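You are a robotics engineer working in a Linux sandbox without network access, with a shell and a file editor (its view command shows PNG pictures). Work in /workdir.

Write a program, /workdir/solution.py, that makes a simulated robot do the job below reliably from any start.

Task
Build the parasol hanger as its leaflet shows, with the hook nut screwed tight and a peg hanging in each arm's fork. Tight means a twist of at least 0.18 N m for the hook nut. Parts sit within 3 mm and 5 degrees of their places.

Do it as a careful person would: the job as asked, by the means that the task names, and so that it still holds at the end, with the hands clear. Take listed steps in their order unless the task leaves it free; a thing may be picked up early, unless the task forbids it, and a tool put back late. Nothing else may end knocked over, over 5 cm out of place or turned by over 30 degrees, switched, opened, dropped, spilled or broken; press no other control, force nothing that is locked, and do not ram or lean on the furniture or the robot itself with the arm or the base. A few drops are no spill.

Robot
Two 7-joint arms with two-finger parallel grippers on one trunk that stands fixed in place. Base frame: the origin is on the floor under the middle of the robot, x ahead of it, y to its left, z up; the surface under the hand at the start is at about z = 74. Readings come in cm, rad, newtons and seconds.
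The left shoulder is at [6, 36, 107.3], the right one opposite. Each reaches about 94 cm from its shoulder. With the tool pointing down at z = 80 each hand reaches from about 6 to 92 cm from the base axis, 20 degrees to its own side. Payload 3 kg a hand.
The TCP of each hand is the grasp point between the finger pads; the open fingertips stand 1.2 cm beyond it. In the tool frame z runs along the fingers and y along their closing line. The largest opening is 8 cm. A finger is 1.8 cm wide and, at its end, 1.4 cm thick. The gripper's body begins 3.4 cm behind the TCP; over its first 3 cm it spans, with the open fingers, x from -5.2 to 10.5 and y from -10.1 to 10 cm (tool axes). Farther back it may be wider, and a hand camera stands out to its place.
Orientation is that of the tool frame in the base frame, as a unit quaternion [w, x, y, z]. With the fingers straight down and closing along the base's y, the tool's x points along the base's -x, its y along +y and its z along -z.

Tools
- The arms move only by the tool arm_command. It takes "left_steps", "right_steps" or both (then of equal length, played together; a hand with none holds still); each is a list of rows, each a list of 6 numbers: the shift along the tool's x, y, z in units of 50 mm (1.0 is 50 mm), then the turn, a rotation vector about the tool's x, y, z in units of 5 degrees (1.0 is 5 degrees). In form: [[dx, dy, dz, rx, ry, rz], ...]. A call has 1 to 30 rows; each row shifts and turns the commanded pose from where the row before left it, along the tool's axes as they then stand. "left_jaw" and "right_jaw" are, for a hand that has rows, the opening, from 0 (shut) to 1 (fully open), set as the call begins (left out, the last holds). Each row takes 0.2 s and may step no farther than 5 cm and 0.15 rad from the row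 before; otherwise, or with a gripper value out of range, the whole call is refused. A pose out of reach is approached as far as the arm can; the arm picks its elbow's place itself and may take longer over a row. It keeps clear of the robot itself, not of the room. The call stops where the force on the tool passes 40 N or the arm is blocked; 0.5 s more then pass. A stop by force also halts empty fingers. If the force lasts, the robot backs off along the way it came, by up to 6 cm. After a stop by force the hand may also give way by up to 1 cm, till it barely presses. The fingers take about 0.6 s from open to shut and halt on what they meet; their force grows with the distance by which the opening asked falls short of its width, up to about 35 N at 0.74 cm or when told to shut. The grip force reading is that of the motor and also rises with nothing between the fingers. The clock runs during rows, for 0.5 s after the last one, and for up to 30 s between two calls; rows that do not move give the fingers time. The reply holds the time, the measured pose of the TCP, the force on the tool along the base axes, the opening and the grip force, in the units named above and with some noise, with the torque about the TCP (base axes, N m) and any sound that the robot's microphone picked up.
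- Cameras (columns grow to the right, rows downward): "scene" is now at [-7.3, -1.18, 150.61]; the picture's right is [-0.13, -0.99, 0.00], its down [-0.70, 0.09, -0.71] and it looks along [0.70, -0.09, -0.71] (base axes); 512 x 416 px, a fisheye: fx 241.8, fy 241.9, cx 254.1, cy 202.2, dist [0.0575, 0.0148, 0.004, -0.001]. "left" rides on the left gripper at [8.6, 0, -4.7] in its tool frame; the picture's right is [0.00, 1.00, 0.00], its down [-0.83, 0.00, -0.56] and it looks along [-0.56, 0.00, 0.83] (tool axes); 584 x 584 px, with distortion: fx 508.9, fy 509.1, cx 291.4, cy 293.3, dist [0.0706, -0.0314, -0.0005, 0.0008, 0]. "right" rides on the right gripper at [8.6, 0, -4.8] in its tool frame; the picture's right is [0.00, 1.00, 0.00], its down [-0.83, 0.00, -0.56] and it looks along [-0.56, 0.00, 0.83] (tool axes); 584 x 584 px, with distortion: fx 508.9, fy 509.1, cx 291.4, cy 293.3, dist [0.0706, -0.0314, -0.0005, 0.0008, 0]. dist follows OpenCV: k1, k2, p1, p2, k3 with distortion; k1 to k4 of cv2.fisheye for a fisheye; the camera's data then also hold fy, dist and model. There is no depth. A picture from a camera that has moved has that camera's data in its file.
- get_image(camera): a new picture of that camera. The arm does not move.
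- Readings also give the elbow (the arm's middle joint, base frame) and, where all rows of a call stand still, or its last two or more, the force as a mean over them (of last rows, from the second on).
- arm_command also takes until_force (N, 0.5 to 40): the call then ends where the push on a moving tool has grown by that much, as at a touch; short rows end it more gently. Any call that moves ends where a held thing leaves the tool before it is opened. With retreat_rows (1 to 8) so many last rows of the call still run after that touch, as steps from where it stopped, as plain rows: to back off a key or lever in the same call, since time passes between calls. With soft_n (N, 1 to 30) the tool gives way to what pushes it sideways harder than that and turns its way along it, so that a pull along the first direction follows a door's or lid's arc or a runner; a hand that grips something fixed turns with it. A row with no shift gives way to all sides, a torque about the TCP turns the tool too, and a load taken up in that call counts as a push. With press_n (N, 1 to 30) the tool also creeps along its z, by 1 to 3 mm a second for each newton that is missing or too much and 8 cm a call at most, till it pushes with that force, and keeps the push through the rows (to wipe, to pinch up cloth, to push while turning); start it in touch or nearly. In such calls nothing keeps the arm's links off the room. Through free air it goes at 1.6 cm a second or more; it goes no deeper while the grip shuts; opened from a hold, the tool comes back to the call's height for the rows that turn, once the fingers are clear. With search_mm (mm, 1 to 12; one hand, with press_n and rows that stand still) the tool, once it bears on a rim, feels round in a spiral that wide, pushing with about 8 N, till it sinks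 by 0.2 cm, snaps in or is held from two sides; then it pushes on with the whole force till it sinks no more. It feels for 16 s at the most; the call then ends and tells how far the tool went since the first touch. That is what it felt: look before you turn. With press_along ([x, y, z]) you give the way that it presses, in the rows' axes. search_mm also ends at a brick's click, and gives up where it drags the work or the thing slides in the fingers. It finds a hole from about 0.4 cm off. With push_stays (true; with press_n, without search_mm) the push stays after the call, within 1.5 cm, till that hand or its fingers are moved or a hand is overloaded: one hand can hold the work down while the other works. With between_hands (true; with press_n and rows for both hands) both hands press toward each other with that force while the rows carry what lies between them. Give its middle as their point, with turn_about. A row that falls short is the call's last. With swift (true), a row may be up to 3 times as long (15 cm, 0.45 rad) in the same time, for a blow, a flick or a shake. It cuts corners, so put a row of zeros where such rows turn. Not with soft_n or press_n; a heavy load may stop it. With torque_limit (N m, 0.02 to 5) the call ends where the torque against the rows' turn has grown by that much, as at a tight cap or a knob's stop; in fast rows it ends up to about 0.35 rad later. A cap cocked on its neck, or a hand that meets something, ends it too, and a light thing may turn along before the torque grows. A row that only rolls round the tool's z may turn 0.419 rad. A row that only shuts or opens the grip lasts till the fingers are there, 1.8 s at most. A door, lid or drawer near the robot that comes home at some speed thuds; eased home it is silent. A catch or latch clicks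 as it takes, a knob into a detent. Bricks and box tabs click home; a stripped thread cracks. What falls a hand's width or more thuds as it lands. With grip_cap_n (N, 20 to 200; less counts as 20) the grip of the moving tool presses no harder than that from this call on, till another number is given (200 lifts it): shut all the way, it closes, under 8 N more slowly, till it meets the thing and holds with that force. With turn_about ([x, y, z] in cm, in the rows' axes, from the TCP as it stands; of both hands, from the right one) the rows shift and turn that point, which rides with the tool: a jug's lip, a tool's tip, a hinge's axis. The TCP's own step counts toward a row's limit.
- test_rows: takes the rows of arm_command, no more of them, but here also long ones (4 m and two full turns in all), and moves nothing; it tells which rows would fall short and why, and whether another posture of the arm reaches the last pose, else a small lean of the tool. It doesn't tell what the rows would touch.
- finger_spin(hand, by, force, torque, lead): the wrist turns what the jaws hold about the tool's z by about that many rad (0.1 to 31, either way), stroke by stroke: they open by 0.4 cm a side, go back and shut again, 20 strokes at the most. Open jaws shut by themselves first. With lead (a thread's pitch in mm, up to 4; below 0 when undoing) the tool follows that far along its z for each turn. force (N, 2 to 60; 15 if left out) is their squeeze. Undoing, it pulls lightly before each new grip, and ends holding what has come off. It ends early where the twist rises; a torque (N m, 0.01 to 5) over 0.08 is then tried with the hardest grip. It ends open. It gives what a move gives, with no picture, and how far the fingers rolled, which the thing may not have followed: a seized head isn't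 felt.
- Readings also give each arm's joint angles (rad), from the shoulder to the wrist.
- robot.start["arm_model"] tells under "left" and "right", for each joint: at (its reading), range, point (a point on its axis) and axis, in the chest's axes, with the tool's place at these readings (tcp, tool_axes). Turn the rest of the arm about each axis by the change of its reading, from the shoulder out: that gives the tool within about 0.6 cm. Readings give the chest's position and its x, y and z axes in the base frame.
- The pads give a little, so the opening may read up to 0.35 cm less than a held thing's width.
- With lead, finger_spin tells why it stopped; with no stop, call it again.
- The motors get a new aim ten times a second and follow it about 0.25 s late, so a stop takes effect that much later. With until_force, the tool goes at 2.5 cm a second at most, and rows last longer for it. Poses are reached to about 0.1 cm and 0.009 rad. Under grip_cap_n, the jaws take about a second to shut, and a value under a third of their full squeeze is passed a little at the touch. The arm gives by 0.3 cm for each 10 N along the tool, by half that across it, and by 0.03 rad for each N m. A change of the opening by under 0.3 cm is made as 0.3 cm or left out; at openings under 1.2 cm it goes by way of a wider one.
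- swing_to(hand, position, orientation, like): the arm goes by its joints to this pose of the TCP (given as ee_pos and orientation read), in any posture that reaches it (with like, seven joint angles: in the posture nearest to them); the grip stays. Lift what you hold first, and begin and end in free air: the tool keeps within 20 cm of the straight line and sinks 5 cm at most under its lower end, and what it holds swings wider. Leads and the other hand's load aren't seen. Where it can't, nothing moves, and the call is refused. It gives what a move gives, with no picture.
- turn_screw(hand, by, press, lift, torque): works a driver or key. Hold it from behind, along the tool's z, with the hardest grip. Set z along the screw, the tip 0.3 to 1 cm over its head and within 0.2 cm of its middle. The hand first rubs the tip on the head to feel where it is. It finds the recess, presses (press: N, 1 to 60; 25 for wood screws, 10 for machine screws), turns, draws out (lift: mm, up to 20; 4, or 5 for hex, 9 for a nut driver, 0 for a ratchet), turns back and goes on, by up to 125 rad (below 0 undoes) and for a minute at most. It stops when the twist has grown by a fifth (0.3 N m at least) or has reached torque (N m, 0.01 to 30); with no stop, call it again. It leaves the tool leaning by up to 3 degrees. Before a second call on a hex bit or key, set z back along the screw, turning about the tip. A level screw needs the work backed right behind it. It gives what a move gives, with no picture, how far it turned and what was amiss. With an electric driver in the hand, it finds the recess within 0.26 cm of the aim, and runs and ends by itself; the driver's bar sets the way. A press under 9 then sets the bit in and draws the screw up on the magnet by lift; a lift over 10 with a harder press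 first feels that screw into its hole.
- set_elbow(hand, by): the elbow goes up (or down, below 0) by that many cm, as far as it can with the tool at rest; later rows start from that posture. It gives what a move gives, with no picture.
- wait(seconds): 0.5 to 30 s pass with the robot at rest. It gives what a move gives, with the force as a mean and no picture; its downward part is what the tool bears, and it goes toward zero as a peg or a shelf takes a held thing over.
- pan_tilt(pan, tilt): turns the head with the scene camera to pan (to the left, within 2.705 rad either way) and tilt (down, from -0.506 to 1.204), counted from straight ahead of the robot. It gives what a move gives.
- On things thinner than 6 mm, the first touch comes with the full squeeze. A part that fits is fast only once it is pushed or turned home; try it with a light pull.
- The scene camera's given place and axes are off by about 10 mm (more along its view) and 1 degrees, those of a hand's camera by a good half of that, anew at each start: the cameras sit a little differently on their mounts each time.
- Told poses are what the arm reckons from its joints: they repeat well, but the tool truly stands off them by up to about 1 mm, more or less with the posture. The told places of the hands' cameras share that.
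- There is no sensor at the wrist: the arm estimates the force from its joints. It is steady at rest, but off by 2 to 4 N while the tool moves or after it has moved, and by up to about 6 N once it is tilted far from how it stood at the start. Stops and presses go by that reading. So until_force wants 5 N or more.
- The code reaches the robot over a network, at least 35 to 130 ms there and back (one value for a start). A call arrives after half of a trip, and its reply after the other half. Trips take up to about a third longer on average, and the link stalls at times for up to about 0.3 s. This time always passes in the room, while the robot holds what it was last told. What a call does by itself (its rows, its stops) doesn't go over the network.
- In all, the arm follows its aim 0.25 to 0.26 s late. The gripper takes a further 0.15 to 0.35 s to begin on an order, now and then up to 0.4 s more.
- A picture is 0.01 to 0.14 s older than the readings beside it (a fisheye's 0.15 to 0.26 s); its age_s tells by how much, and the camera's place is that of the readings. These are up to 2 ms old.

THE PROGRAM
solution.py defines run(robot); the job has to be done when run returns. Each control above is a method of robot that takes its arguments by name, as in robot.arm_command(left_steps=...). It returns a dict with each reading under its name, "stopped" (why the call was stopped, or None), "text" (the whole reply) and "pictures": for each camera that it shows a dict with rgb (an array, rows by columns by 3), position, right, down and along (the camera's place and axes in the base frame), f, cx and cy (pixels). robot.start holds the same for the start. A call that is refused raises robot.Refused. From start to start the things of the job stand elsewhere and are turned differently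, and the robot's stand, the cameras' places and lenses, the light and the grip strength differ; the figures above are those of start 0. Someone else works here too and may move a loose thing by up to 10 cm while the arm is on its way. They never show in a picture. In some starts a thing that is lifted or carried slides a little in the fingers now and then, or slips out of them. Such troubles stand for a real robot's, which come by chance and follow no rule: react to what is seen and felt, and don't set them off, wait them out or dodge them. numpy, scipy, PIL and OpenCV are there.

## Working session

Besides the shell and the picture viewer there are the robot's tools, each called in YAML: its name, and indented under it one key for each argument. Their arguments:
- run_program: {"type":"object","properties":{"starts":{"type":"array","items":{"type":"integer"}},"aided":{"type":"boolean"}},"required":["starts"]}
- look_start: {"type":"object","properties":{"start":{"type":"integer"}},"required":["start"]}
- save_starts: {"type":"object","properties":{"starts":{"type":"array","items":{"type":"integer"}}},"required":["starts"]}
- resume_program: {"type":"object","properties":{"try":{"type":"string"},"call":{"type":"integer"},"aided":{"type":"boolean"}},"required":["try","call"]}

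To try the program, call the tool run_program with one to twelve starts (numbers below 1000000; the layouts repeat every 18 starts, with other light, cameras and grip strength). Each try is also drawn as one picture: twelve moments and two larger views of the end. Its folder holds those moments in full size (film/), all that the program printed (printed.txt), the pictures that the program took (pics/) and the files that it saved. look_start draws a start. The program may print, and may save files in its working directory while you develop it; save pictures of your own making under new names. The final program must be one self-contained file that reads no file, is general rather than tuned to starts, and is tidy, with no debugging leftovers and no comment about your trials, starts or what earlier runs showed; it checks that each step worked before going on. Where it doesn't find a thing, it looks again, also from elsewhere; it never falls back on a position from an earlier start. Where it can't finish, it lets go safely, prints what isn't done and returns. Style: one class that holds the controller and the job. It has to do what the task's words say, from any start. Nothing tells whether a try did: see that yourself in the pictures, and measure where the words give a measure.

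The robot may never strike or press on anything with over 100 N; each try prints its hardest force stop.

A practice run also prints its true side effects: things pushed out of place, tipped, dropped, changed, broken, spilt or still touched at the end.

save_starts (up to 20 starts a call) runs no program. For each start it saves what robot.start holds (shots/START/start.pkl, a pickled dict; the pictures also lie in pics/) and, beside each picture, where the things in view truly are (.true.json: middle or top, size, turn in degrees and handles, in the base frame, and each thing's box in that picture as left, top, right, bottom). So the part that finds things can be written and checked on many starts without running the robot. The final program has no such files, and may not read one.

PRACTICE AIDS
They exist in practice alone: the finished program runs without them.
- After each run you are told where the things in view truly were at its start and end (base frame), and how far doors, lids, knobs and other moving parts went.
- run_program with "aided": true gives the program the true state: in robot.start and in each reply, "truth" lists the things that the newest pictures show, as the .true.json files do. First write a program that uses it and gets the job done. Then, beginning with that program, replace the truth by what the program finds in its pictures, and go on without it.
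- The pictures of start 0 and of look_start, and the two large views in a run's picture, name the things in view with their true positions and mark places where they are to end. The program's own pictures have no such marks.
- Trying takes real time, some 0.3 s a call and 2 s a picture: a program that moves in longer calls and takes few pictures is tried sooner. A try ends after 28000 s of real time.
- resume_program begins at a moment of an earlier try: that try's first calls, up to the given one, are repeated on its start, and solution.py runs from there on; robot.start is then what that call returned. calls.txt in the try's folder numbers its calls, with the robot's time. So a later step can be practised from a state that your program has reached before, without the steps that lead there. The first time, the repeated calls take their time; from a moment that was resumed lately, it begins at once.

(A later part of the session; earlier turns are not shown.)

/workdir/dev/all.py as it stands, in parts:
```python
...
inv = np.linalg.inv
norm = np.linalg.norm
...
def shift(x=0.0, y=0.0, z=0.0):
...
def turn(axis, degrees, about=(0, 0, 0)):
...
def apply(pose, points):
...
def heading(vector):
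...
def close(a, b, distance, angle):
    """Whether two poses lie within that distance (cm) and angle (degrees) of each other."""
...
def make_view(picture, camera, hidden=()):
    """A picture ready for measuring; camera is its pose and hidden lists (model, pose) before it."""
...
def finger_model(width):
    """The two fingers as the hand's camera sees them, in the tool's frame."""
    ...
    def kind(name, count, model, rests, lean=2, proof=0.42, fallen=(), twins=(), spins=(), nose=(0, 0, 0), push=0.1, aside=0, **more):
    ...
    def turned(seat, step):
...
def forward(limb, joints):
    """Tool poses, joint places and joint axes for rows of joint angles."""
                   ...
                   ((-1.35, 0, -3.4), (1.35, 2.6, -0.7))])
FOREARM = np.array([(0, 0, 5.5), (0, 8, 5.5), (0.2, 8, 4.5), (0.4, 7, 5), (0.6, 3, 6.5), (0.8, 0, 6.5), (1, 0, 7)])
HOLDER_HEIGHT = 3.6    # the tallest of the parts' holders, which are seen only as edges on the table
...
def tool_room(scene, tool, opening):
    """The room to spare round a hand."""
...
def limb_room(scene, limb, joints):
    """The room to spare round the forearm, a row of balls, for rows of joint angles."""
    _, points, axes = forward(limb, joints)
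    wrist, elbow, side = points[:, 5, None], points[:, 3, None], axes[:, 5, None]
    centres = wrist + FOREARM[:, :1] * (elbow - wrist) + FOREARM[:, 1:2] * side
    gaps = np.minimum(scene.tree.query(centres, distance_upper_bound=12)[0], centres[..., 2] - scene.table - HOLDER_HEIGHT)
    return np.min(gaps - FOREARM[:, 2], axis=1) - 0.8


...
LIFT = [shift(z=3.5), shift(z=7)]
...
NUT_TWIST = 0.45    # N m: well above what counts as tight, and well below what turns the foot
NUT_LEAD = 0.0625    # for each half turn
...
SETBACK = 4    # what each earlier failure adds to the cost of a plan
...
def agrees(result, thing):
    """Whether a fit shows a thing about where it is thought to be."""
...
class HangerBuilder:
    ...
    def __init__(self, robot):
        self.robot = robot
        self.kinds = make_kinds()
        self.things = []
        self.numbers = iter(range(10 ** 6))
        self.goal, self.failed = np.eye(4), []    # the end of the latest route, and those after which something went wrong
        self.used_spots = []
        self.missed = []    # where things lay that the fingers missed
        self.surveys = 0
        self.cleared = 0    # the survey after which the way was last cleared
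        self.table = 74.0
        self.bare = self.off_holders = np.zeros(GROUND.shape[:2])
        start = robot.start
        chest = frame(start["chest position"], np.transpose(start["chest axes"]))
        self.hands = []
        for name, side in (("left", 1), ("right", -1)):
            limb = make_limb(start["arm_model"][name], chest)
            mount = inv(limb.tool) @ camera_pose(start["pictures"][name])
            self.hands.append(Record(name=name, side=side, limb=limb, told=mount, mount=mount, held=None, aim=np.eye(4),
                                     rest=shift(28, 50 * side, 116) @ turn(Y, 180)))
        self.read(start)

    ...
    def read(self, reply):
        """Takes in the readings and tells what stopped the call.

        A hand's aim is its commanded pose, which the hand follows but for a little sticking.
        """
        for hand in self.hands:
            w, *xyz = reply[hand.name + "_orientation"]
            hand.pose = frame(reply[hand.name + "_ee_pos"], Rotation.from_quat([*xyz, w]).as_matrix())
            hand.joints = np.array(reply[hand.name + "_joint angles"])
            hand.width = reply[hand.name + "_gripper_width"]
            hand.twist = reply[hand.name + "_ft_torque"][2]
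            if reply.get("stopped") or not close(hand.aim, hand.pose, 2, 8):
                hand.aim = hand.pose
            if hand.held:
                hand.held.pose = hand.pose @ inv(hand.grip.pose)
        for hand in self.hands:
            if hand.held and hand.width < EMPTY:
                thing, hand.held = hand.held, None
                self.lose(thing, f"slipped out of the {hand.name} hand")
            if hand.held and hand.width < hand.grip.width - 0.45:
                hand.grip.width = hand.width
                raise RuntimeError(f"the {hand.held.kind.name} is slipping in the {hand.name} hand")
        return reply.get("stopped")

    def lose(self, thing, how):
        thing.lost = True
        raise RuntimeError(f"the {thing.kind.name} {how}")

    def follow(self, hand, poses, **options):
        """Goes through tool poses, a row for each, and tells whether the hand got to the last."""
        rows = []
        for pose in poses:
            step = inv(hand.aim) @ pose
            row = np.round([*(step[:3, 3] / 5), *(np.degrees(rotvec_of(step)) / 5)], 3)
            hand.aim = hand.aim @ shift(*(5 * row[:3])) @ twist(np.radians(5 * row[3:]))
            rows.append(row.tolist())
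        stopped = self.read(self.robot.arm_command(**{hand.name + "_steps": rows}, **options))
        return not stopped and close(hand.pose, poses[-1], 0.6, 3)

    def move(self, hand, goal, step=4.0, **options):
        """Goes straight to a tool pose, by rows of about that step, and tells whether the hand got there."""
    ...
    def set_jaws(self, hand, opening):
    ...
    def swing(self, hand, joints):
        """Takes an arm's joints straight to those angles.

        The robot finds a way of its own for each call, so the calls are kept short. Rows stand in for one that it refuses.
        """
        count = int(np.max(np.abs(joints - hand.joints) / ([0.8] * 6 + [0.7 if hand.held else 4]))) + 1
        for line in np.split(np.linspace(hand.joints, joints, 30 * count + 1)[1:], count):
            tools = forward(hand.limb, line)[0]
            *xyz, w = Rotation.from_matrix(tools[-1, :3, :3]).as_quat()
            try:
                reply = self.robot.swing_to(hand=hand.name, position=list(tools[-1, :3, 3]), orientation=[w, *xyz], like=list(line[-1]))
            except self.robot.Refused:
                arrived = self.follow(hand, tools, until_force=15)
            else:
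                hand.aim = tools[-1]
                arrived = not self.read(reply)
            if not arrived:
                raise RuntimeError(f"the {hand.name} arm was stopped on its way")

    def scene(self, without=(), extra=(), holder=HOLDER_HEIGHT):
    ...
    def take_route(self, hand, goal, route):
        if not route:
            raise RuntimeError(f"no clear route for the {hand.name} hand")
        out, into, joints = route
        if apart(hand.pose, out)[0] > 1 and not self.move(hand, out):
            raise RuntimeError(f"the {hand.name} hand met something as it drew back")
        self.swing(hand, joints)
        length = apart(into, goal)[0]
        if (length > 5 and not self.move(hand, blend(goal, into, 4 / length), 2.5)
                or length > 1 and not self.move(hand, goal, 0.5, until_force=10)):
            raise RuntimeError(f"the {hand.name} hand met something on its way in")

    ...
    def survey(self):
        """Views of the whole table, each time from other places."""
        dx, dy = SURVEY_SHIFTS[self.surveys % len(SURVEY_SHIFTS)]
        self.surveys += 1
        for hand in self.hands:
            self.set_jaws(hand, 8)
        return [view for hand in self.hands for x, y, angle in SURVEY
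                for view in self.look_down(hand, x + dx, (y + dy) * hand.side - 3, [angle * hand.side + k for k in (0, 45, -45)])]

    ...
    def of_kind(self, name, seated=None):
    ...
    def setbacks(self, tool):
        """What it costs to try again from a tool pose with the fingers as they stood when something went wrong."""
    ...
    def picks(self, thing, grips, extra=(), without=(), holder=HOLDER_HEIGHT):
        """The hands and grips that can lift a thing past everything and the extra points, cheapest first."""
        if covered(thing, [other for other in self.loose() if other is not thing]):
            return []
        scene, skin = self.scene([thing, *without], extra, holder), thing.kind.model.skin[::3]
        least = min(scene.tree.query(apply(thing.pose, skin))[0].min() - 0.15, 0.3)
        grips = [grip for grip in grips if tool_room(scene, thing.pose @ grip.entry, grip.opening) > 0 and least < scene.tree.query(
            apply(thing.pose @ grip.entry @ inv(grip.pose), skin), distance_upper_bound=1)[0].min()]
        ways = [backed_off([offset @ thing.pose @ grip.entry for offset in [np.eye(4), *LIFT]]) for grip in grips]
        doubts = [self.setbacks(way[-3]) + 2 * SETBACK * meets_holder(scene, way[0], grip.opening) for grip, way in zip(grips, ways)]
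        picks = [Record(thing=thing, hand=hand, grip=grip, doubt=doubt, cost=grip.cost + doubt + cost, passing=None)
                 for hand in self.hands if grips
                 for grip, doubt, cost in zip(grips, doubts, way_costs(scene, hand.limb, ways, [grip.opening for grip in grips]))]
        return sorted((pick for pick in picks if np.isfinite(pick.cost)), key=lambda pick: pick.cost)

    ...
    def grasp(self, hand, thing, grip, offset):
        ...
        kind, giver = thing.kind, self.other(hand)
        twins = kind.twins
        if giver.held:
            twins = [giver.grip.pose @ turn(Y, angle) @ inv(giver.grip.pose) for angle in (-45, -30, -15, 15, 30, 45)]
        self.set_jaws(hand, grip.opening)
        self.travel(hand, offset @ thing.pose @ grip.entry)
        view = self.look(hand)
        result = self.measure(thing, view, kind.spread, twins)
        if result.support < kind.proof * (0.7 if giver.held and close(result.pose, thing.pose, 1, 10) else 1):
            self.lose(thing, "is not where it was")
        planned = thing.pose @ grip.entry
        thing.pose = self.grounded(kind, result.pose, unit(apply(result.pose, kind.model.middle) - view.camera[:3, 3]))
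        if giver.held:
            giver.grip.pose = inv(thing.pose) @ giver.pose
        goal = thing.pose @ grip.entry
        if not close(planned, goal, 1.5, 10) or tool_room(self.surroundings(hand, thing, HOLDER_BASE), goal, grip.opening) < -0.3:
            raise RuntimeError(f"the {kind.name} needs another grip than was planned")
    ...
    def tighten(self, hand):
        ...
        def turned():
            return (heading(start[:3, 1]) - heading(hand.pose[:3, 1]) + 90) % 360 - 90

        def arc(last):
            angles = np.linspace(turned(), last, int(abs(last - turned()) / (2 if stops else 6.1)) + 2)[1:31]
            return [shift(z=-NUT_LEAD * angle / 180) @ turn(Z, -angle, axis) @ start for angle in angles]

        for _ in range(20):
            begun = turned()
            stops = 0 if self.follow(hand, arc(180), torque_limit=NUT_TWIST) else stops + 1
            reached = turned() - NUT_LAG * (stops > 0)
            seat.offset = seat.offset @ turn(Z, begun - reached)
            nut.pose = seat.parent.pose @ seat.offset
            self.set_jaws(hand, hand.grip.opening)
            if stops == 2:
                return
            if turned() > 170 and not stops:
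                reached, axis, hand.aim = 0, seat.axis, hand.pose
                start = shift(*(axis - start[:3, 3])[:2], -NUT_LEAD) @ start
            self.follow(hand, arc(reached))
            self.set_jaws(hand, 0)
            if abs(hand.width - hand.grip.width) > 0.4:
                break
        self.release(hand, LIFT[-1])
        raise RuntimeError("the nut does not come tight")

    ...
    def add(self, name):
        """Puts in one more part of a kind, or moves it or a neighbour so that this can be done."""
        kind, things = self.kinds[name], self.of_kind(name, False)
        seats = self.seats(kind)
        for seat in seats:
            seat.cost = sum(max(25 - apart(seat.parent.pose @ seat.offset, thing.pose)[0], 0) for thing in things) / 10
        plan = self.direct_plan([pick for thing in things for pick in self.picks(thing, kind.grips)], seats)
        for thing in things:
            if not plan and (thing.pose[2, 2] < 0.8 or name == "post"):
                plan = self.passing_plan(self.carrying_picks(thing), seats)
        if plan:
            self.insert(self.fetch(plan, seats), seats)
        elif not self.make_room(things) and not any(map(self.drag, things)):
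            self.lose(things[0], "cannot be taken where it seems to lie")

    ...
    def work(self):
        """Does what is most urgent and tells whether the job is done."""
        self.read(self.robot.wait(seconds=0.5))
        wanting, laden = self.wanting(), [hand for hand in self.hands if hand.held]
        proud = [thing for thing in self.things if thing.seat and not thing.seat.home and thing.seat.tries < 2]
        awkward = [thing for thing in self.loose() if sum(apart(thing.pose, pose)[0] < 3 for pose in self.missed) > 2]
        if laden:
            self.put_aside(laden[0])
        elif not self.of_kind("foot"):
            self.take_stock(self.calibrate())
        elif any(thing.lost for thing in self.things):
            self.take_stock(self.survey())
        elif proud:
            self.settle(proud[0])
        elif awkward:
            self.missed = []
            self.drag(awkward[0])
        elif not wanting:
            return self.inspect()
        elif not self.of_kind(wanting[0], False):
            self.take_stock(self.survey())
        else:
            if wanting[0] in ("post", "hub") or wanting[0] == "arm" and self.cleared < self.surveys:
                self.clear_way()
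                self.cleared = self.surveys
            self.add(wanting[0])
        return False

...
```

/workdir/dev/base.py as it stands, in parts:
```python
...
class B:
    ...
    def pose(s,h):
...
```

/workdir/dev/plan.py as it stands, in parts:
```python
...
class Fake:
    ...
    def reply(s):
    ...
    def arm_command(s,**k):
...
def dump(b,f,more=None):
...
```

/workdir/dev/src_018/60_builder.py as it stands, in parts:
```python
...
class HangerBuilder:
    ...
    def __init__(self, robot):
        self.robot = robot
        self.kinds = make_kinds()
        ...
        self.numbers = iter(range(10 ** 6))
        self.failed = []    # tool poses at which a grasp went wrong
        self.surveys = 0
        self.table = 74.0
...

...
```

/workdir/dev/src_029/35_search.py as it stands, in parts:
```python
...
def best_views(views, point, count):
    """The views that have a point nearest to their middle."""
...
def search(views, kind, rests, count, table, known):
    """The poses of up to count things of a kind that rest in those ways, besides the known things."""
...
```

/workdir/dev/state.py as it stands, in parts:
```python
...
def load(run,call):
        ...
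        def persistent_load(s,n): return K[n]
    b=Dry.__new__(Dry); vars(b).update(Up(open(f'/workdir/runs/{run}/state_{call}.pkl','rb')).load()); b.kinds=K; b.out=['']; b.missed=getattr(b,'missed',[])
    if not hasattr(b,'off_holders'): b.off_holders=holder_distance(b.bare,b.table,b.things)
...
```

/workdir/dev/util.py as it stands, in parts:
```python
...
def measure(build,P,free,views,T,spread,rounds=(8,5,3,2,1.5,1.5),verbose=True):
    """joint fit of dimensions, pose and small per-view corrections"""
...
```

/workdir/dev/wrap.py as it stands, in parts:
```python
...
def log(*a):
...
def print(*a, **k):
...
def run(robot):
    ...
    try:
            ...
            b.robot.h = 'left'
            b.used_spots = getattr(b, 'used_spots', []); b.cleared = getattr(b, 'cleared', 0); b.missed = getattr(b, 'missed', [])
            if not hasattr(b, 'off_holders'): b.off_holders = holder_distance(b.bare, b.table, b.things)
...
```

```bash
cd /workdir; export OMP_NUM_THREADS=1 OPENBLAS_NUM_THREADS=1; sed -n 48,53p src/35_search.py; grep -n "def view_from" -A8 dev/util.py; cat > /tmp/e.py <<'E'
exec(open('/workdir/dev/state.py').read())
import glob,re,time
def view_from(v):
    p=dict(v['pic']); p['rgb']=cv2.imdecode(p['rgb'],1); cam=v['tool']@v['mount']
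    return make_view(p,cam,[(finger_model(v['width']),inv(v['mount']))])
for run in A:
    st=sorted(int(re.search(r'state_(\d+)',f).group(1)) for f in glob.glob(f'/workdir/runs/{run}/state_*.pkl'))
    b=load(run,st[-1]); V=[v for v in pickle.load(open(f'/workdir/runs/{run}/dump.pkl','rb'))['views'] if v['call']>st[-1]]
    if len(b.of_kind('peg',True))<8: continue
    views=[view_from(v) for v in V]; T=[t for v in V for t in v['truth'] if 'peg' in t['name']]
    out=[]
    for peg in b.of_kind('peg',True):
        t=min(T,key=lambda t:norm(np.array(t['centre'][:2])-peg.pose[:2,3]))
        rs=[b.measure(peg,v,(0.4,0.4,0.4,2,2,8),peg.kind.twins) for v in best_views(views,apply(peg.pose,peg.kind.model.middle),4)]
        ok=[r for r in rs if r.count>30 and agrees(r,peg)]
        e=lambda r:(heading(r.pose[:3,0])-t['yaw']+90)%180-90
        out.append('%d|%s'%(round(e(peg)),','.join('%d'%round(e(r)) for r in sorted(ok,key=lambda r:-r.merit))))
    print(run[:3],run[9:],len(views),'  '.join(out),flush=True)
E
python /tmp/e.py 029_start{82,97,72,81} 026_start{70,77} > /tmp/o1 & python /tmp/e.py 029_start{84,92,93} 026_start{85,87,88} > /tmp/o2; wait; cat /tmp/o1 /tmp/o2
```

```text
def best_views(views, point, count):
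    """The views that have a point nearest to their middle."""
    offsets = [angle_between(point - view.camera[:3, 3], view.camera[:3, 2]) for view in views]
    return [views[i] for i in np.argsort(offsets)[:count] if offsets[i] < 40]


60:def view_from(d):
61-    p=dict(d['pic']); p['rgb']=cv2.imdecode(p['rgb'],1)
62-    v=make_view(p,d['tool']@d['mount'],[(finger_model(d['width']),inv(d['mount']))]); v.raw=p['rgb']; v.tool=d['tool']; return v
1.1716959476470947
1.2369344234466553Traceback (most recent call last):
  File "/tmp/e.py", line 17, in <module>
    out.append('%d|%s'%(round(e(peg)),','.join('%d'%round(e(r)) for r in sorted(ok,key=lambda r:-r.merit))))
                                                                         ~~~~~~^^^^^^^^^^^^^^^^^^^^^^^^^^
  File "/tmp/e.py", line 17, in <lambda>
    out.append('%d|%s'%(round(e(peg)),','.join('%d'%round(e(r)) for r in sorted(ok,key=lambda r:-r.merit))))
                                                                                                 ^^^^^^^
AttributeError: 'types.SimpleNamespace' object has no attribute 'merit'
Traceback (most recent call last):
  File "/tmp/e.py", line 17, in <module>
    out.append('%d|%s'%(round(e(peg)),','.join('%d'%round(e(r)) for r in sorted(ok,key=lambda r:-r.merit))))
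                                                                         ~~~~~~^^^^^^^^^^^^^^^^^^^^^^^^^^
  File "/tmp/e.py", line 17, in <lambda>
    out.append('%d|%s'%(round(e(peg)),','.join('%d'%round(e(r)) for r in sorted(ok,key=lambda r:-r.merit))))
                                                                                                 ^^^^^^^
AttributeError: 'types.SimpleNamespace' object has no attribute 'merit'
```

```bash
cd /workdir; export OMP_NUM_THREADS=1 OPENBLAS_NUM_THREADS=1; sed -i 's/b.measure(peg/HangerBuilder.measure(b,peg/' /tmp/e.py; time (python /tmp/e.py 029_start{82,97,72,81} 026_start{70,77} > /tmp/o1 & python /tmp/e.py 029_start{84,92,93} 026_start{85,87,88} > /tmp/o2; wait); cat /tmp/o1 /tmp/o2
```

```text
1.1985936164855957
029 82 4 -1|-1,1  44|44,41,46  0|-2,3,-8,1  -68|-71,-66  -23|-2,-1,0,-21  -1|2,-3  0|1,-2,0,2  0|1,-4
029 97 4 0|2,-2,-3,-2  0|-1,0,0  6|2,1,13,12  1|1,-1,1,-3  1|-3,5  -45|-48,-43  -43|-41,-47  1|-1,2
029 72 4 1|1,-1,3,1  0|-2,2,-1,9  0|-5,0  2|0,-1,2  -45|-47,-44  -43|-43,-45  2|1,-1,-2,2  1|2,-5
029 81 4 1|1,-2  45|44,44,43,45  -45|-41,-51  1|0,1,1,0  -1|1,3,0  0|0,-4  -1|-2,5  2|1,-1,6,0
026 70 4 0|2,-3  44|42,48  0|2,1,7,-1  0|0,-2,0,0  0|-1,2,0,1  -46|-45,-52  0|1,-2,1,2  0|-2,2
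026 77 4 0|-1,2,0  -1|1,-2  -45|-46,-45,-47,-41  0|-8,2  -45|-44,-45,-45,-45  0|0,-2  0|-1,2  0|0,0,-1,2
1.1436727046966553
029 84 4 -1|2,-3  0|3,-1,1  0|0,1,-1,-1  47|42,48  2|0,3  -43|-41,-45,-43  0|2,1,2,-3  0|5,-3
029 92 4 -45|-47,-45,-46,-43  0|0,3  -45|-47,-44,-42  1|3,-4  0|2,-6  0|0,-2,1,0  -2|-6,2  -1|2,-1,0
029 93 4 0|1,0,-1,0  0|0,0,-3,-1  0|-5,2  0|2,7,-1,1  -44|-44,-48  0|-1,1,-2,1  -46|-45,-49  0|-2,2
026 85 4 1|0,0,1  1|-6,2  -45|-45,-48  1|-1,-1,0,1  1|3,-1,0,-1  1|-2,3  -43|-43,-42,-43  0|0,-6
026 87 4 -45|-48,-43,-46,-45  -44|-44,-48  -1|-2,3  0|1,-1,1,0  0|-1,2,1,1  1|-4,3  0|2,-1  1|2,-1,1
026 88 4 44|45,45,43,44  -1|-1,0,0,-1  -2|-2,-1  -45|-45,-49  0|-2,0,1,2  0|-1,2,2,1  0|5,-2  0|-2,3
real	1m55.235s
user	3m43.620s
sys	0m0.927s
```

```bash
cd /workdir; W=600 dev/ms 029_start72 029_start81 029_start97; dev/lg 029_start72 560 600 175 | grep -v " swing "
```

```text
== 029_start72
207:hub is not where it was; 553:nut needs another grip than was planned; 594:nut is not where it was; 594:nut cannot be passed to the other hand; END real 2703 cpu 542
== 029_start81
190:hub is not where it was; 513:arm needs another grip than was planned; END real 2643 cpu 507
== 029_start97
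177:arm needs another grip than was planned; 192:arm was missed by the fingers; 569:arm needs another grip than was planned; 630:disc slipped out of the left hand; END real 2974 cpu 654
 #560 1098.2 l 1 [73.06, 37.49, 80.4] F [-0.1, -0.1, -1.9] Tz 0.13 w 5.4 
 #561 1100.6 l 9 {'uf': 8} [73.07, 37.54, 76.21] F [-0.8, -1.5, -0.9] Tz 0.2 w 5.4 
 #562 1102.3 l 1 {'left_jaw': 0.0} [73.07, 37.54, 76.22] F [-0.9, -1.5, -0.9] Tz 0.18 w 3.67 
 #563 1104.0 l 5 [73.03, 37.46, 83.25] F [-0.6, -0.4, -1.6] Tz 0.25 w 3.67 
> hand_over left (12)
 = passing_plan (1) -> plan(nut[68.55 39.70 82.82|-100.6 -10.7 -116.5] left [0.08 -1.34 4.85|19.6 -39.5 -102.7] cost 0.0 ('[0.00 0.00 6.65|180.0 0.0 0.0]', '[45.22 14.03 85.33
 #564 1106.3 l 1 [73.05, 37.49, 87.17] F [-0.6, -0.3, -2.0] Tz 0.08 w 3.67 
 #570 1116.6 l 2 [44.05, 10.01, 92.09] F [-1.4, -2.3, -0.9] Tz 0.68 w 3.67 
 #571 1119.0 l 9 {'uf': 10} [44.06, 9.96, 88.06] F [-1.3, -2.4, 0.0] Tz 0.67 w 3.67 
 = measure_load nut[45.28 13.98 85.32|-70.8 14.3 173.9] -> fit[45.24 14.09 85.29|-71.8 13.5 174.5] sup 0.73 n220
> grasp right nut[45.24 14.09 85.29|-71.8 13.5 174.5] grip[0.00 0.00 6.65|180.0 0.0 0.0] [-1.14 -6.57 2.12|0.0 0.0 0.0]
 #574 1124.1 r 1 {'right_jaw': 0.3075} [28.01, -50.0, 116.03] F [0.6, 0.3, 0.6] Tz -0.06 w 2.43 
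 #578 1131.8 r 8 {'uf': 10} [43.06, 1.23, 89.4] F [-1.2, -4.4, 2.8] Tz -0.3 w 2.43 
 = measure nut[45.20 14.08 85.23|-71.8 13.8 174.6] -> fit[45.08 13.75 85.15|-68.8 17.0 175.9] sup 0.30 n215
!!! Mishap: the nut needs another grip than was planned
 = passing_plan (1) -> plan(nut[45.08 13.75 85.15|-68.8 17.0 175.9] left [-0.13 -1.41 4.66|18.9 -41.1 -105.6] cost 0.0 ('[0.00 0.00 6.65|180.0 0.0 0.0]', '[43.57 13.81 85.07|-
 #581 1141.0 r 2 [42.98, 1.19, 93.49] F [-1.9, -3.3, 1.6] Tz -0.37 w 2.43 
 = measure_load nut[43.64 13.86 85.15|-67.7 -11.2 175.7] -> fit[43.77 14.16 84.99|-67.6 -10.3 175.6] sup 0.71 n221
> grasp right nut[43.77 14.16 84.99|-67.6 -10.3 175.6] grip[0.00 0.00 6.65|180.0 0.0 0.0] [-0.03 -6.49 2.62|0.0 0.0 0.0]
 #588 1152.7 r 1 {'right_jaw': 0.3075} [28.02, -50.01, 116.03] F [1.8, -0.4, 0.8] Tz -0.19 w 2.43 
 #592 1160.3 r 9 {'uf': 10} [43.71, 1.48, 90.1] F [-2.6, -3.4, 2.9] Tz -0.43 w 2.43 
 = measure nut[43.75 14.04 84.89|-67.2 -10.0 175.5] -> fit[43.78 14.01 84.96|-66.2 -10.7 175.8] sup 0.20 n213
!!! Mishap: the nut is not where it was
 = passing_plan (1) -> None 0.7s
!!! Mishap: the nut cannot be passed to the other hand
CHECKPOINT 594
> put_aside left
 #596 1169.8 r 2 [43.74, 1.58, 94.1] F [-1.9, -4.0, 1.0] Tz -0.47 w 2.43 
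> set_down left (54)
```

```bash
cd /workdir; export OMP_NUM_THREADS=1 OPENBLAS_NUM_THREADS=1; C=2 S=500 python dev/mfits.py 029_72:580p 029_72:594p; awk '/^> hand_over/{h=1} /^> (insert|set_down)|^CHECK/{h=0} h&&/^ = measure (nut|arm|peg|post)/{split($3,a,"["); printf "%s %s %s %s; ", substr(FILENAME,6,3) substr(FILENAME,15,2), a[1], $(NF-10), $(NF-9)}' runs/02[4569]_start*/log.txt | head -c 100; echo; python - <<'E'
import glob,re
for f in sorted(glob.glob('/workdir/runs/02[4569]_start*/log.txt')):
    h=0;o=[]
    for l in open(f):
        if l.startswith('> hand_over'): h=1; o.append('|')
        if re.match('> (insert|set_down)|CHECK',l): h=0
        if h and l.startswith(' = measure '): o.append(l.split()[2][:3]+re.search(r'sup (\S+)',l).group(1)[1:])
        if h and l.startswith('!!!'): o.append('!'+l.split()[4])
    if o: print(f[14:-8].replace('_start',' '),*o)
E
```

```text
02438 arm sup 0.81; 02439 nut sup 0.50; 02440 nut sup 0.40; 02442 nut sup 0.41; 02443 nut sup 0.44; 
024 38 | arm.81
024 39 | nut.50
024 40 | nut.40
024 42 | nut.41
024 43 | nut.44 | arm.82
024 44 | nut.46
024 46 | nut.47 !needs | arm.78 | !slipped | nut.37
024 48 | nut.42
025 55 | nut.29 !is | arm.76 | nut.14 !is | nut.27 !is | !slipped | nut.30 !is
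025 56 | arm.88 | arm.93 | nut.45
025 59 | arm.76
025 63 | nut.43
025 65 | nut.41
025 67 | nut.28 !is | nut.39
025 68 | nut.44
025 69 | nut.45 | arm.71 | arm.81
026 70 | nut.61
026 73 | nut.78
026 74 | arm.88
026 77 | arm.74
026 85 | nut.16 !is nut.16 !is nut.12 !is !cannot | nut.60
026 87 | nut.61
026 88 | nut.34 !was nut.58 !needs nut.72
026 91 | nut.47
029 72 | nut.30 !needs nut.20 !is !cannot | nut.60
029 81 | nut.54
029 82 | arm.84 | nut.43
029 84 | nut.54
029 92 | arm.62 | arm.80 | nut.53
029 93 | nut.63
029 97 | nut.36 | arm.79
```

View /workdir/v/a.png

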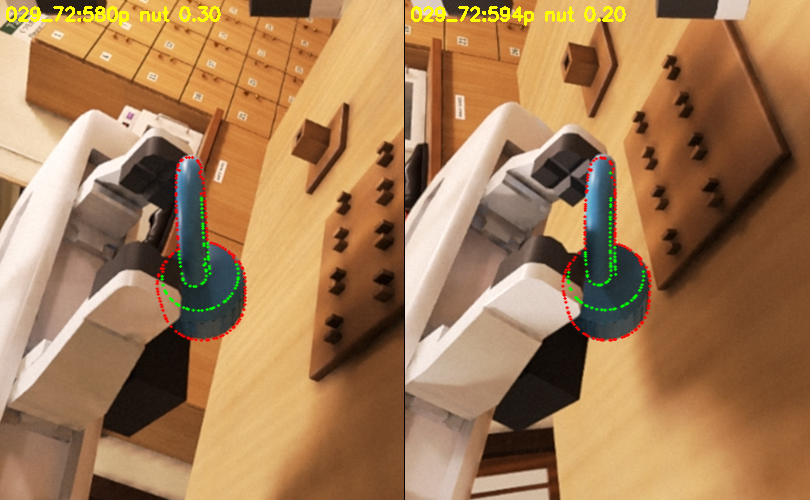

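```bash
cd /workdir; cat > /tmp/ed.py <<'E'
exec(open('/workdir/dev/ed.py').read())
sub('45_room','''    """The room to spare round the forearm, a row of balls, for rows of joint angles."""
    _, points, axes = forward(limb, joints)
    wrist, elbow, side = points[:, 5, None], points[:, 3, None], axes[:, 5, None]''','''    """The room to spare round the forearm for rows of joint angles; the two arms are mirror images."""
    _, points, axes = forward(limb, joints)
    wrist, elbow, side = points[:, 5, None], points[:, 3, None], axes[:, 5, None] * limb.axes[0, 2]''')
sub('45_room','FOREARM = np.array(','# balls: the share of the way from the wrist to the elbow, the offset along the wrist\'s axis, the radius\nFOREARM = np.array(')
sub(B,'''        self.cleared = 0    # the survey after which the way was last cleared
''','''        self.cleared = 0    # the survey after which the way was last cleared
        self.bumped = False    # whether a hand has met something since the last survey
''')
sub(B,'''        """Takes in the readings and tells what stopped the call.

        A hand's aim is its commanded pose, which the hand follows but for a little sticking.
        """
''','''        """Takes in the readings, and what stopped the call.

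        A hand's aim is its commanded pose, which the hand follows but for a little sticking.
        """
        self.stop = reply.get("stopped") or ""
''')
sub(B,'if reply.get("stopped") or not close(hand.aim','if self.stop or not close(hand.aim')
sub(B,'''        return reply.get("stopped")

    def lose(self, thing, how):
        thing.lost = True
        raise RuntimeError(f"the {thing.kind.name} {how}")
''','''
    def lose(self, thing, how):
        thing.lost = True
        raise RuntimeError(f"the {thing.kind.name} {how}")

    def bump(self, hand, when):
        self.bumped = True
        raise RuntimeError(f"the {hand.name} arm was stopped {when}")
''')
sub(B,'''        stopped = self.read(self.robot.arm_command(**{hand.name + "_steps": rows}, **options))
        return not stopped and close(''','''        self.read(self.robot.arm_command(**{hand.name + "_steps": rows}, **options))
        return not self.stop and close(''')
sub(B,'''                arrived = not self.read(reply)
            if not arrived:
                raise RuntimeError(f"the {hand.name} arm was stopped on its way")''','''                self.read(reply)
                arrived = not self.stop
            if not arrived:
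                self.bump(hand, "on its way")''')
sub(B,'''            raise RuntimeError(f"the {hand.name} hand met something as it drew back")''','''            self.bump(hand, "as it drew back")''')
sub(B,'''            raise RuntimeError(f"the {hand.name} hand met something on its way in")''','''            self.move(hand, into)
            self.bump(hand, "on its way in")''')
sub(B,'''        self.surveys += 1
''','''        self.surveys, self.bumped = self.surveys + 1, False
''')
sub(B,'elif any(thing.lost for thing in self.things):\n            self.take_stock','elif self.bumped or any(thing.lost for thing in self.things):\n            self.take_stock')
sub(B,'''        grips = [grip for grip in grips if tool_room(scene, thing.pose @ grip.entry, grip.opening) > 0 and least''','''        grips = [grip for grip in grips if self.setbacks(LIFT[-1] @ thing.pose @ grip.entry) < 3 * SETBACK]
        grips = [grip for grip in grips if tool_room(scene, thing.pose @ grip.entry, grip.opening) > 0 and least''')
sub(B,'''            self.lose(things[0], "cannot be taken where it seems to lie")''','''            self.failed = []
            self.lose(things[0], "cannot be taken where it seems to lie")''')
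sub(B,'(0.7 if giver.held and close(result.pose, thing.pose, 1, 10) else 1)','(0.5 if giver.held and close(result.pose, thing.pose, 1, 10) else 1)')
sub(B,'''            stops = 0 if self.follow(hand, arc(180), torque_limit=NUT_TWIST) else stops + 1
''','''            self.follow(hand, arc(180), torque_limit=NUT_TWIST)
            stops = stops + 1 if "torque" in self.stop else 0
''')
sub(B,'''            if turned() > 170 and not stops:
                reached, axis, hand.aim = 0, seat.axis, hand.pose
                start = shift(*(axis - start[:3, 3])[:2], -NUT_LEAD) @ start
            self.follow(hand, arc(reached))
            self.set_jaws(hand, 0)
''','''            if not stops:
                start = shift(*(seat.axis - start[:3, 3])[:2], -NUT_LEAD) @ turn(Z, 180 - reached, start[:3, 3]) @ start
                reached, axis = 0, seat.axis
            back = arc(reached)
            self.follow(hand, back)
            if not close(hand.pose, back[-1], 0.2, 2):
                hand.aim = hand.pose
                self.move(hand, back[-1])
            self.set_jaws(hand, 0)
''')
E
python /tmp/ed.py; grep -n "stopped\|def read" dev/plan.py; sed -i "s/b.missed=getattr(b,'missed',\[\])/b.missed=getattr(b,'missed',[]); b.bumped=False/" dev/state.py; sed -i "s/b.missed = getattr(b, 'missed', \[\])/b.missed = getattr(b, 'missed', []); b.bumped = getattr(b, 'bumped', False)/" dev/wrap.py; cat dev/build.sh; cat dev/plan.py | head -120
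```

```text
10:        r=dict(stopped=None,text='',t=0)
#!/bin/bash
# usage: build.sh final | build.sh [STOP_T] [RUN_DIR CALL] ; dev/extra.py is appended when present
cd /workdir
cat src/*.py > solution.py
[ "$1" = final ] && exit
python - "$@" <<'PY'
import sys,base64,zlib,os
a=sys.argv[1:]; stop=float(a[0]) if a else 0
st=base64.b64encode(zlib.compress(open(f'runs/{a[1]}/state_{a[2]}.pkl','rb').read())).decode() if len(a)>2 else ''
open('solution.py','a').write(f'\nSTOP={stop}\nCALL0={a[2] if st else 0}\nSTATE={st!r}\n'+open('dev/wrap.py').read()+(open('dev/extra.py').read() if os.path.exists('dev/extra.py') else ''))
PY
"""kinematic dry run of the planner on the surveyed layouts"""
__name__='x'; exec(open('dev/det.py').read())
import os
class Fake:
    class Refused(Exception): pass
    def __init__(s,start):
        s.start=start; chest=frame(start['chest position'],np.transpose(start['chest axes']))
        s.L={h:make_limb(start['arm_model'][h],chest) for h in('left','right')}; s.q={h:s.L[h].at.copy() for h in s.L}; s.T={h:s.L[h].tool for h in s.L}; s.w={h:8 for h in s.L}; s.short=0
    def reply(s):
        r=dict(stopped=None,text='',t=0)
        for h in s.L:
            *x,w=Rotation.from_matrix(s.T[h][:3,:3]).as_quat()
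            r.update({h+'_orientation':[w,*x],h+'_ee_pos':s.T[h][:3,3],h+'_joint angles':s.q[h],h+'_gripper_width':s.w[h],h+'_force':[0,0,0],h+'_ft_torque':[0,0,0]})
        return r
    def wait(s,**k): return s.reply()
    def swing_to(s,hand,position,orientation,like):
        s.T[hand]=frame(position,Rotation.from_quat([*orientation[1:],orientation[0]]).as_matrix()); s.q[hand]=np.array(like); return s.reply()
    def arm_command(s,**k):
        for h in s.L:
            for r in k.get(h+'_steps',[]): s.T[h]=s.T[h]@shift(*(5*np.array(r[:3])))@twist(np.radians(5)*np.array(r[3:]))
            if h+'_steps' in k:
                q,ok=solve_joints(s.L[h],s.T[h][None],s.q[h][None],20); s.q[h]=q[0]; s.short+=not ok[0]
            if h+'_jaw' in k: s.w[h]=8*k[h+'_jaw'] or s.want
        return s.reply()
class Dry(HangerBuilder):
    def look(s,h): return Record(camera=h.pose@h.mount)
    def measure(s,t,*a,**k): return Record(pose=t.pose,support=1,count=100,covariance=1e-4*np.eye(6))
    def grasp(s,h,t,g,o): s.robot.want=g.width-.1; return super().grasp(h,t,g,o)
    def measure_load(s,*a): return Record(count=0)
    def tighten(s,h): pass
    def fetch(s,p,seats):
        s.out.append(f"{p.thing.kind.name[:2]}{p.hand.name[0].upper()}{'>' if p.passing else ''}{'~' if apart(p.grip.pose,p.grip.entry)[1]>3 else ''}{p.cost:.0f}{'!' if getattr(p,'doubt',0) else ''}"); return super().fetch(p,seats)
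    def set_down(s,h,p): s.out[-1]+='*'; return super().set_down(h,p)
    def take_route(s,h,g,r):
        if g is not s.goal: s.out[-1]+='d'; dump(s,f'/tmp/route{n}.pkl',(h.name,s.goal))
        return super().take_route(h,g,r)
def dump(b,f,more=None):
    class Pk(pickle.Pickler):
        def persistent_id(s,o): return o.name if isinstance(o,Record) and hasattr(o,'rests') else None
    Pk(open(f,'wb')).dump(({k:v for k,v in vars(b).items() if k not in('kinds','robot')},vars(b.robot),more))
def undump(f):
    class Up(pickle.Unpickler):
        def persistent_load(s,n): return K[n]
    v,r,more=Up(open(f,'rb')).load(); b=Dry.__new__(Dry); vars(b).update(v); b.kinds=K; b.robot=Fake.__new__(Fake); vars(b.robot).update(r); return b,more
for n in map(int,sys.argv[1:]):
    d,V=views_of(n); t=time.time(); b=Dry(Fake(d['start'])); b.out=['']
    b.things=[Record(kind=b.kinds[k],pose=b.grounded(b.kinds[k],p),seat=None,lost=False,misses=0,number=next(b.numbers)) for k,p in pickle.load(open(f'dev/found{n}.pkl','rb'))]; b.bare=bare_ground(V,74.,b.things); b.off_holders=holder_distance(b.bare,74.,b.things)
    try:
        for name in STEPS:
            if name in('post','hub'): b.clear_way()
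            while b.of_kind(name,False) and len(b.out)<40: b.add(name)
    except RuntimeError as e:
        dump(b,f'/tmp/fail{n}.pkl',name)
        import traceback; b.out.append(str([f.name+str(f.lineno) for f in traceback.extract_tb(e.__traceback__)][2:]))
        b.out.append('FAIL '+str(e)+str([t.pose[:3,3].round() for t in b.of_kind(name,False)]))
    print(n,' '.join(b.out),f'{time.time()-t:.0f}s short',b.robot.short,flush=True)
    if os.environ.get('WHY') and 'FAIL' in b.out[-1]:
        for th in b.of_kind(name,False):
            sc=b.scene([th]); print('  ',name,th.pose[:3,3].round(),'head',round(heading(th.pose[:3,0])),'picks',len(b.carrying_picks(th)),'spots',len(b.spots(th,np.eye(4))))
            rows=[]
            for h in b.hands:
                G=th.kind.grips+carrying_grips(th,SKEWS[::3])
                for gi,g in enumerate(G):
                    W=np.array(backed_off([o@th.pose@g.entry for o in [np.eye(4),*LIFT]])); q,c=postures(h.limb,W[:1])
                    if not np.isfinite(c[0]): continue
                    q,ok=solve_joints(h.limb,W,np.tile(q,(5,1)),20)
                    tr=np.array([tool_room(sc,w,g.opening) for w in W]); lr=limb_room(sc,h.limb,q)
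                    rows.append((min(tr.min(),lr.min())-5*(not ok.all()),h.name,gi<len(th.kind.grips),round(angle_between(W[0][:3,2],-Z)),round(heading(W[0][:3,0])),tr.round(1),lr.round(1),ok.all()))
            for r in sorted(rows,key=lambda r:-r[0])[:2]: print('      ',*r[1:])
```

```bash
cd /workdir; export OMP_NUM_THREADS=1 OPENBLAS_NUM_THREADS=1; dev/build.sh final; (python dev/plan.py 16 17 > /tmp/o1 2>&1 & python dev/plan.py 12 14 > /tmp/o2 2>&1; wait); cat /tmp/o1 /tmp/o2; cp -r src dev/src_030; dev/build.sh 5000
```

```text
0.8261711597442627
16  arR1* diL2* arL3* peR5* arR3* arL7* poL0 nuL~27* huL3 arL0 arL0 arR0 arL0 arR0 arL0 arL0 arR2* arL0 diR3 nuL>1 peR0 peR1 peR0 peR5 peR6 peR6 peR6 peR6* peL1 190s short 0
17  diL1* arR2* arR3* arR5* nuL3* poL0 huL3 arR0 arL0 arR0 arR0 arR0 arL0 arL0 arR1 diL3 nuL>1 peR1 peR0 peR1 peR1 peR2 peR1 peR1 peR2 95s short 0
1.1379728317260742
12  arL1* arL1* arR2* arR~11* poL0 huR6 arL0 arL0 arR0 arL0 arR0 arL0 arL0 arR2 diL3 nuL>1 peR1 peR0 peR1 peR0 peR3 peR5 peR9 peR2* peR1 91s short 0
14  diR3* arR2* arL4* poL1 huL3 arR0 arR0 arL0 arL0 arL0 arL1 arL1 arR4 diR3 nuL4* nuL>1 peR1 peR0 peR1 peR1 peR3 peR3 peR6 peR12 89s short 0
```

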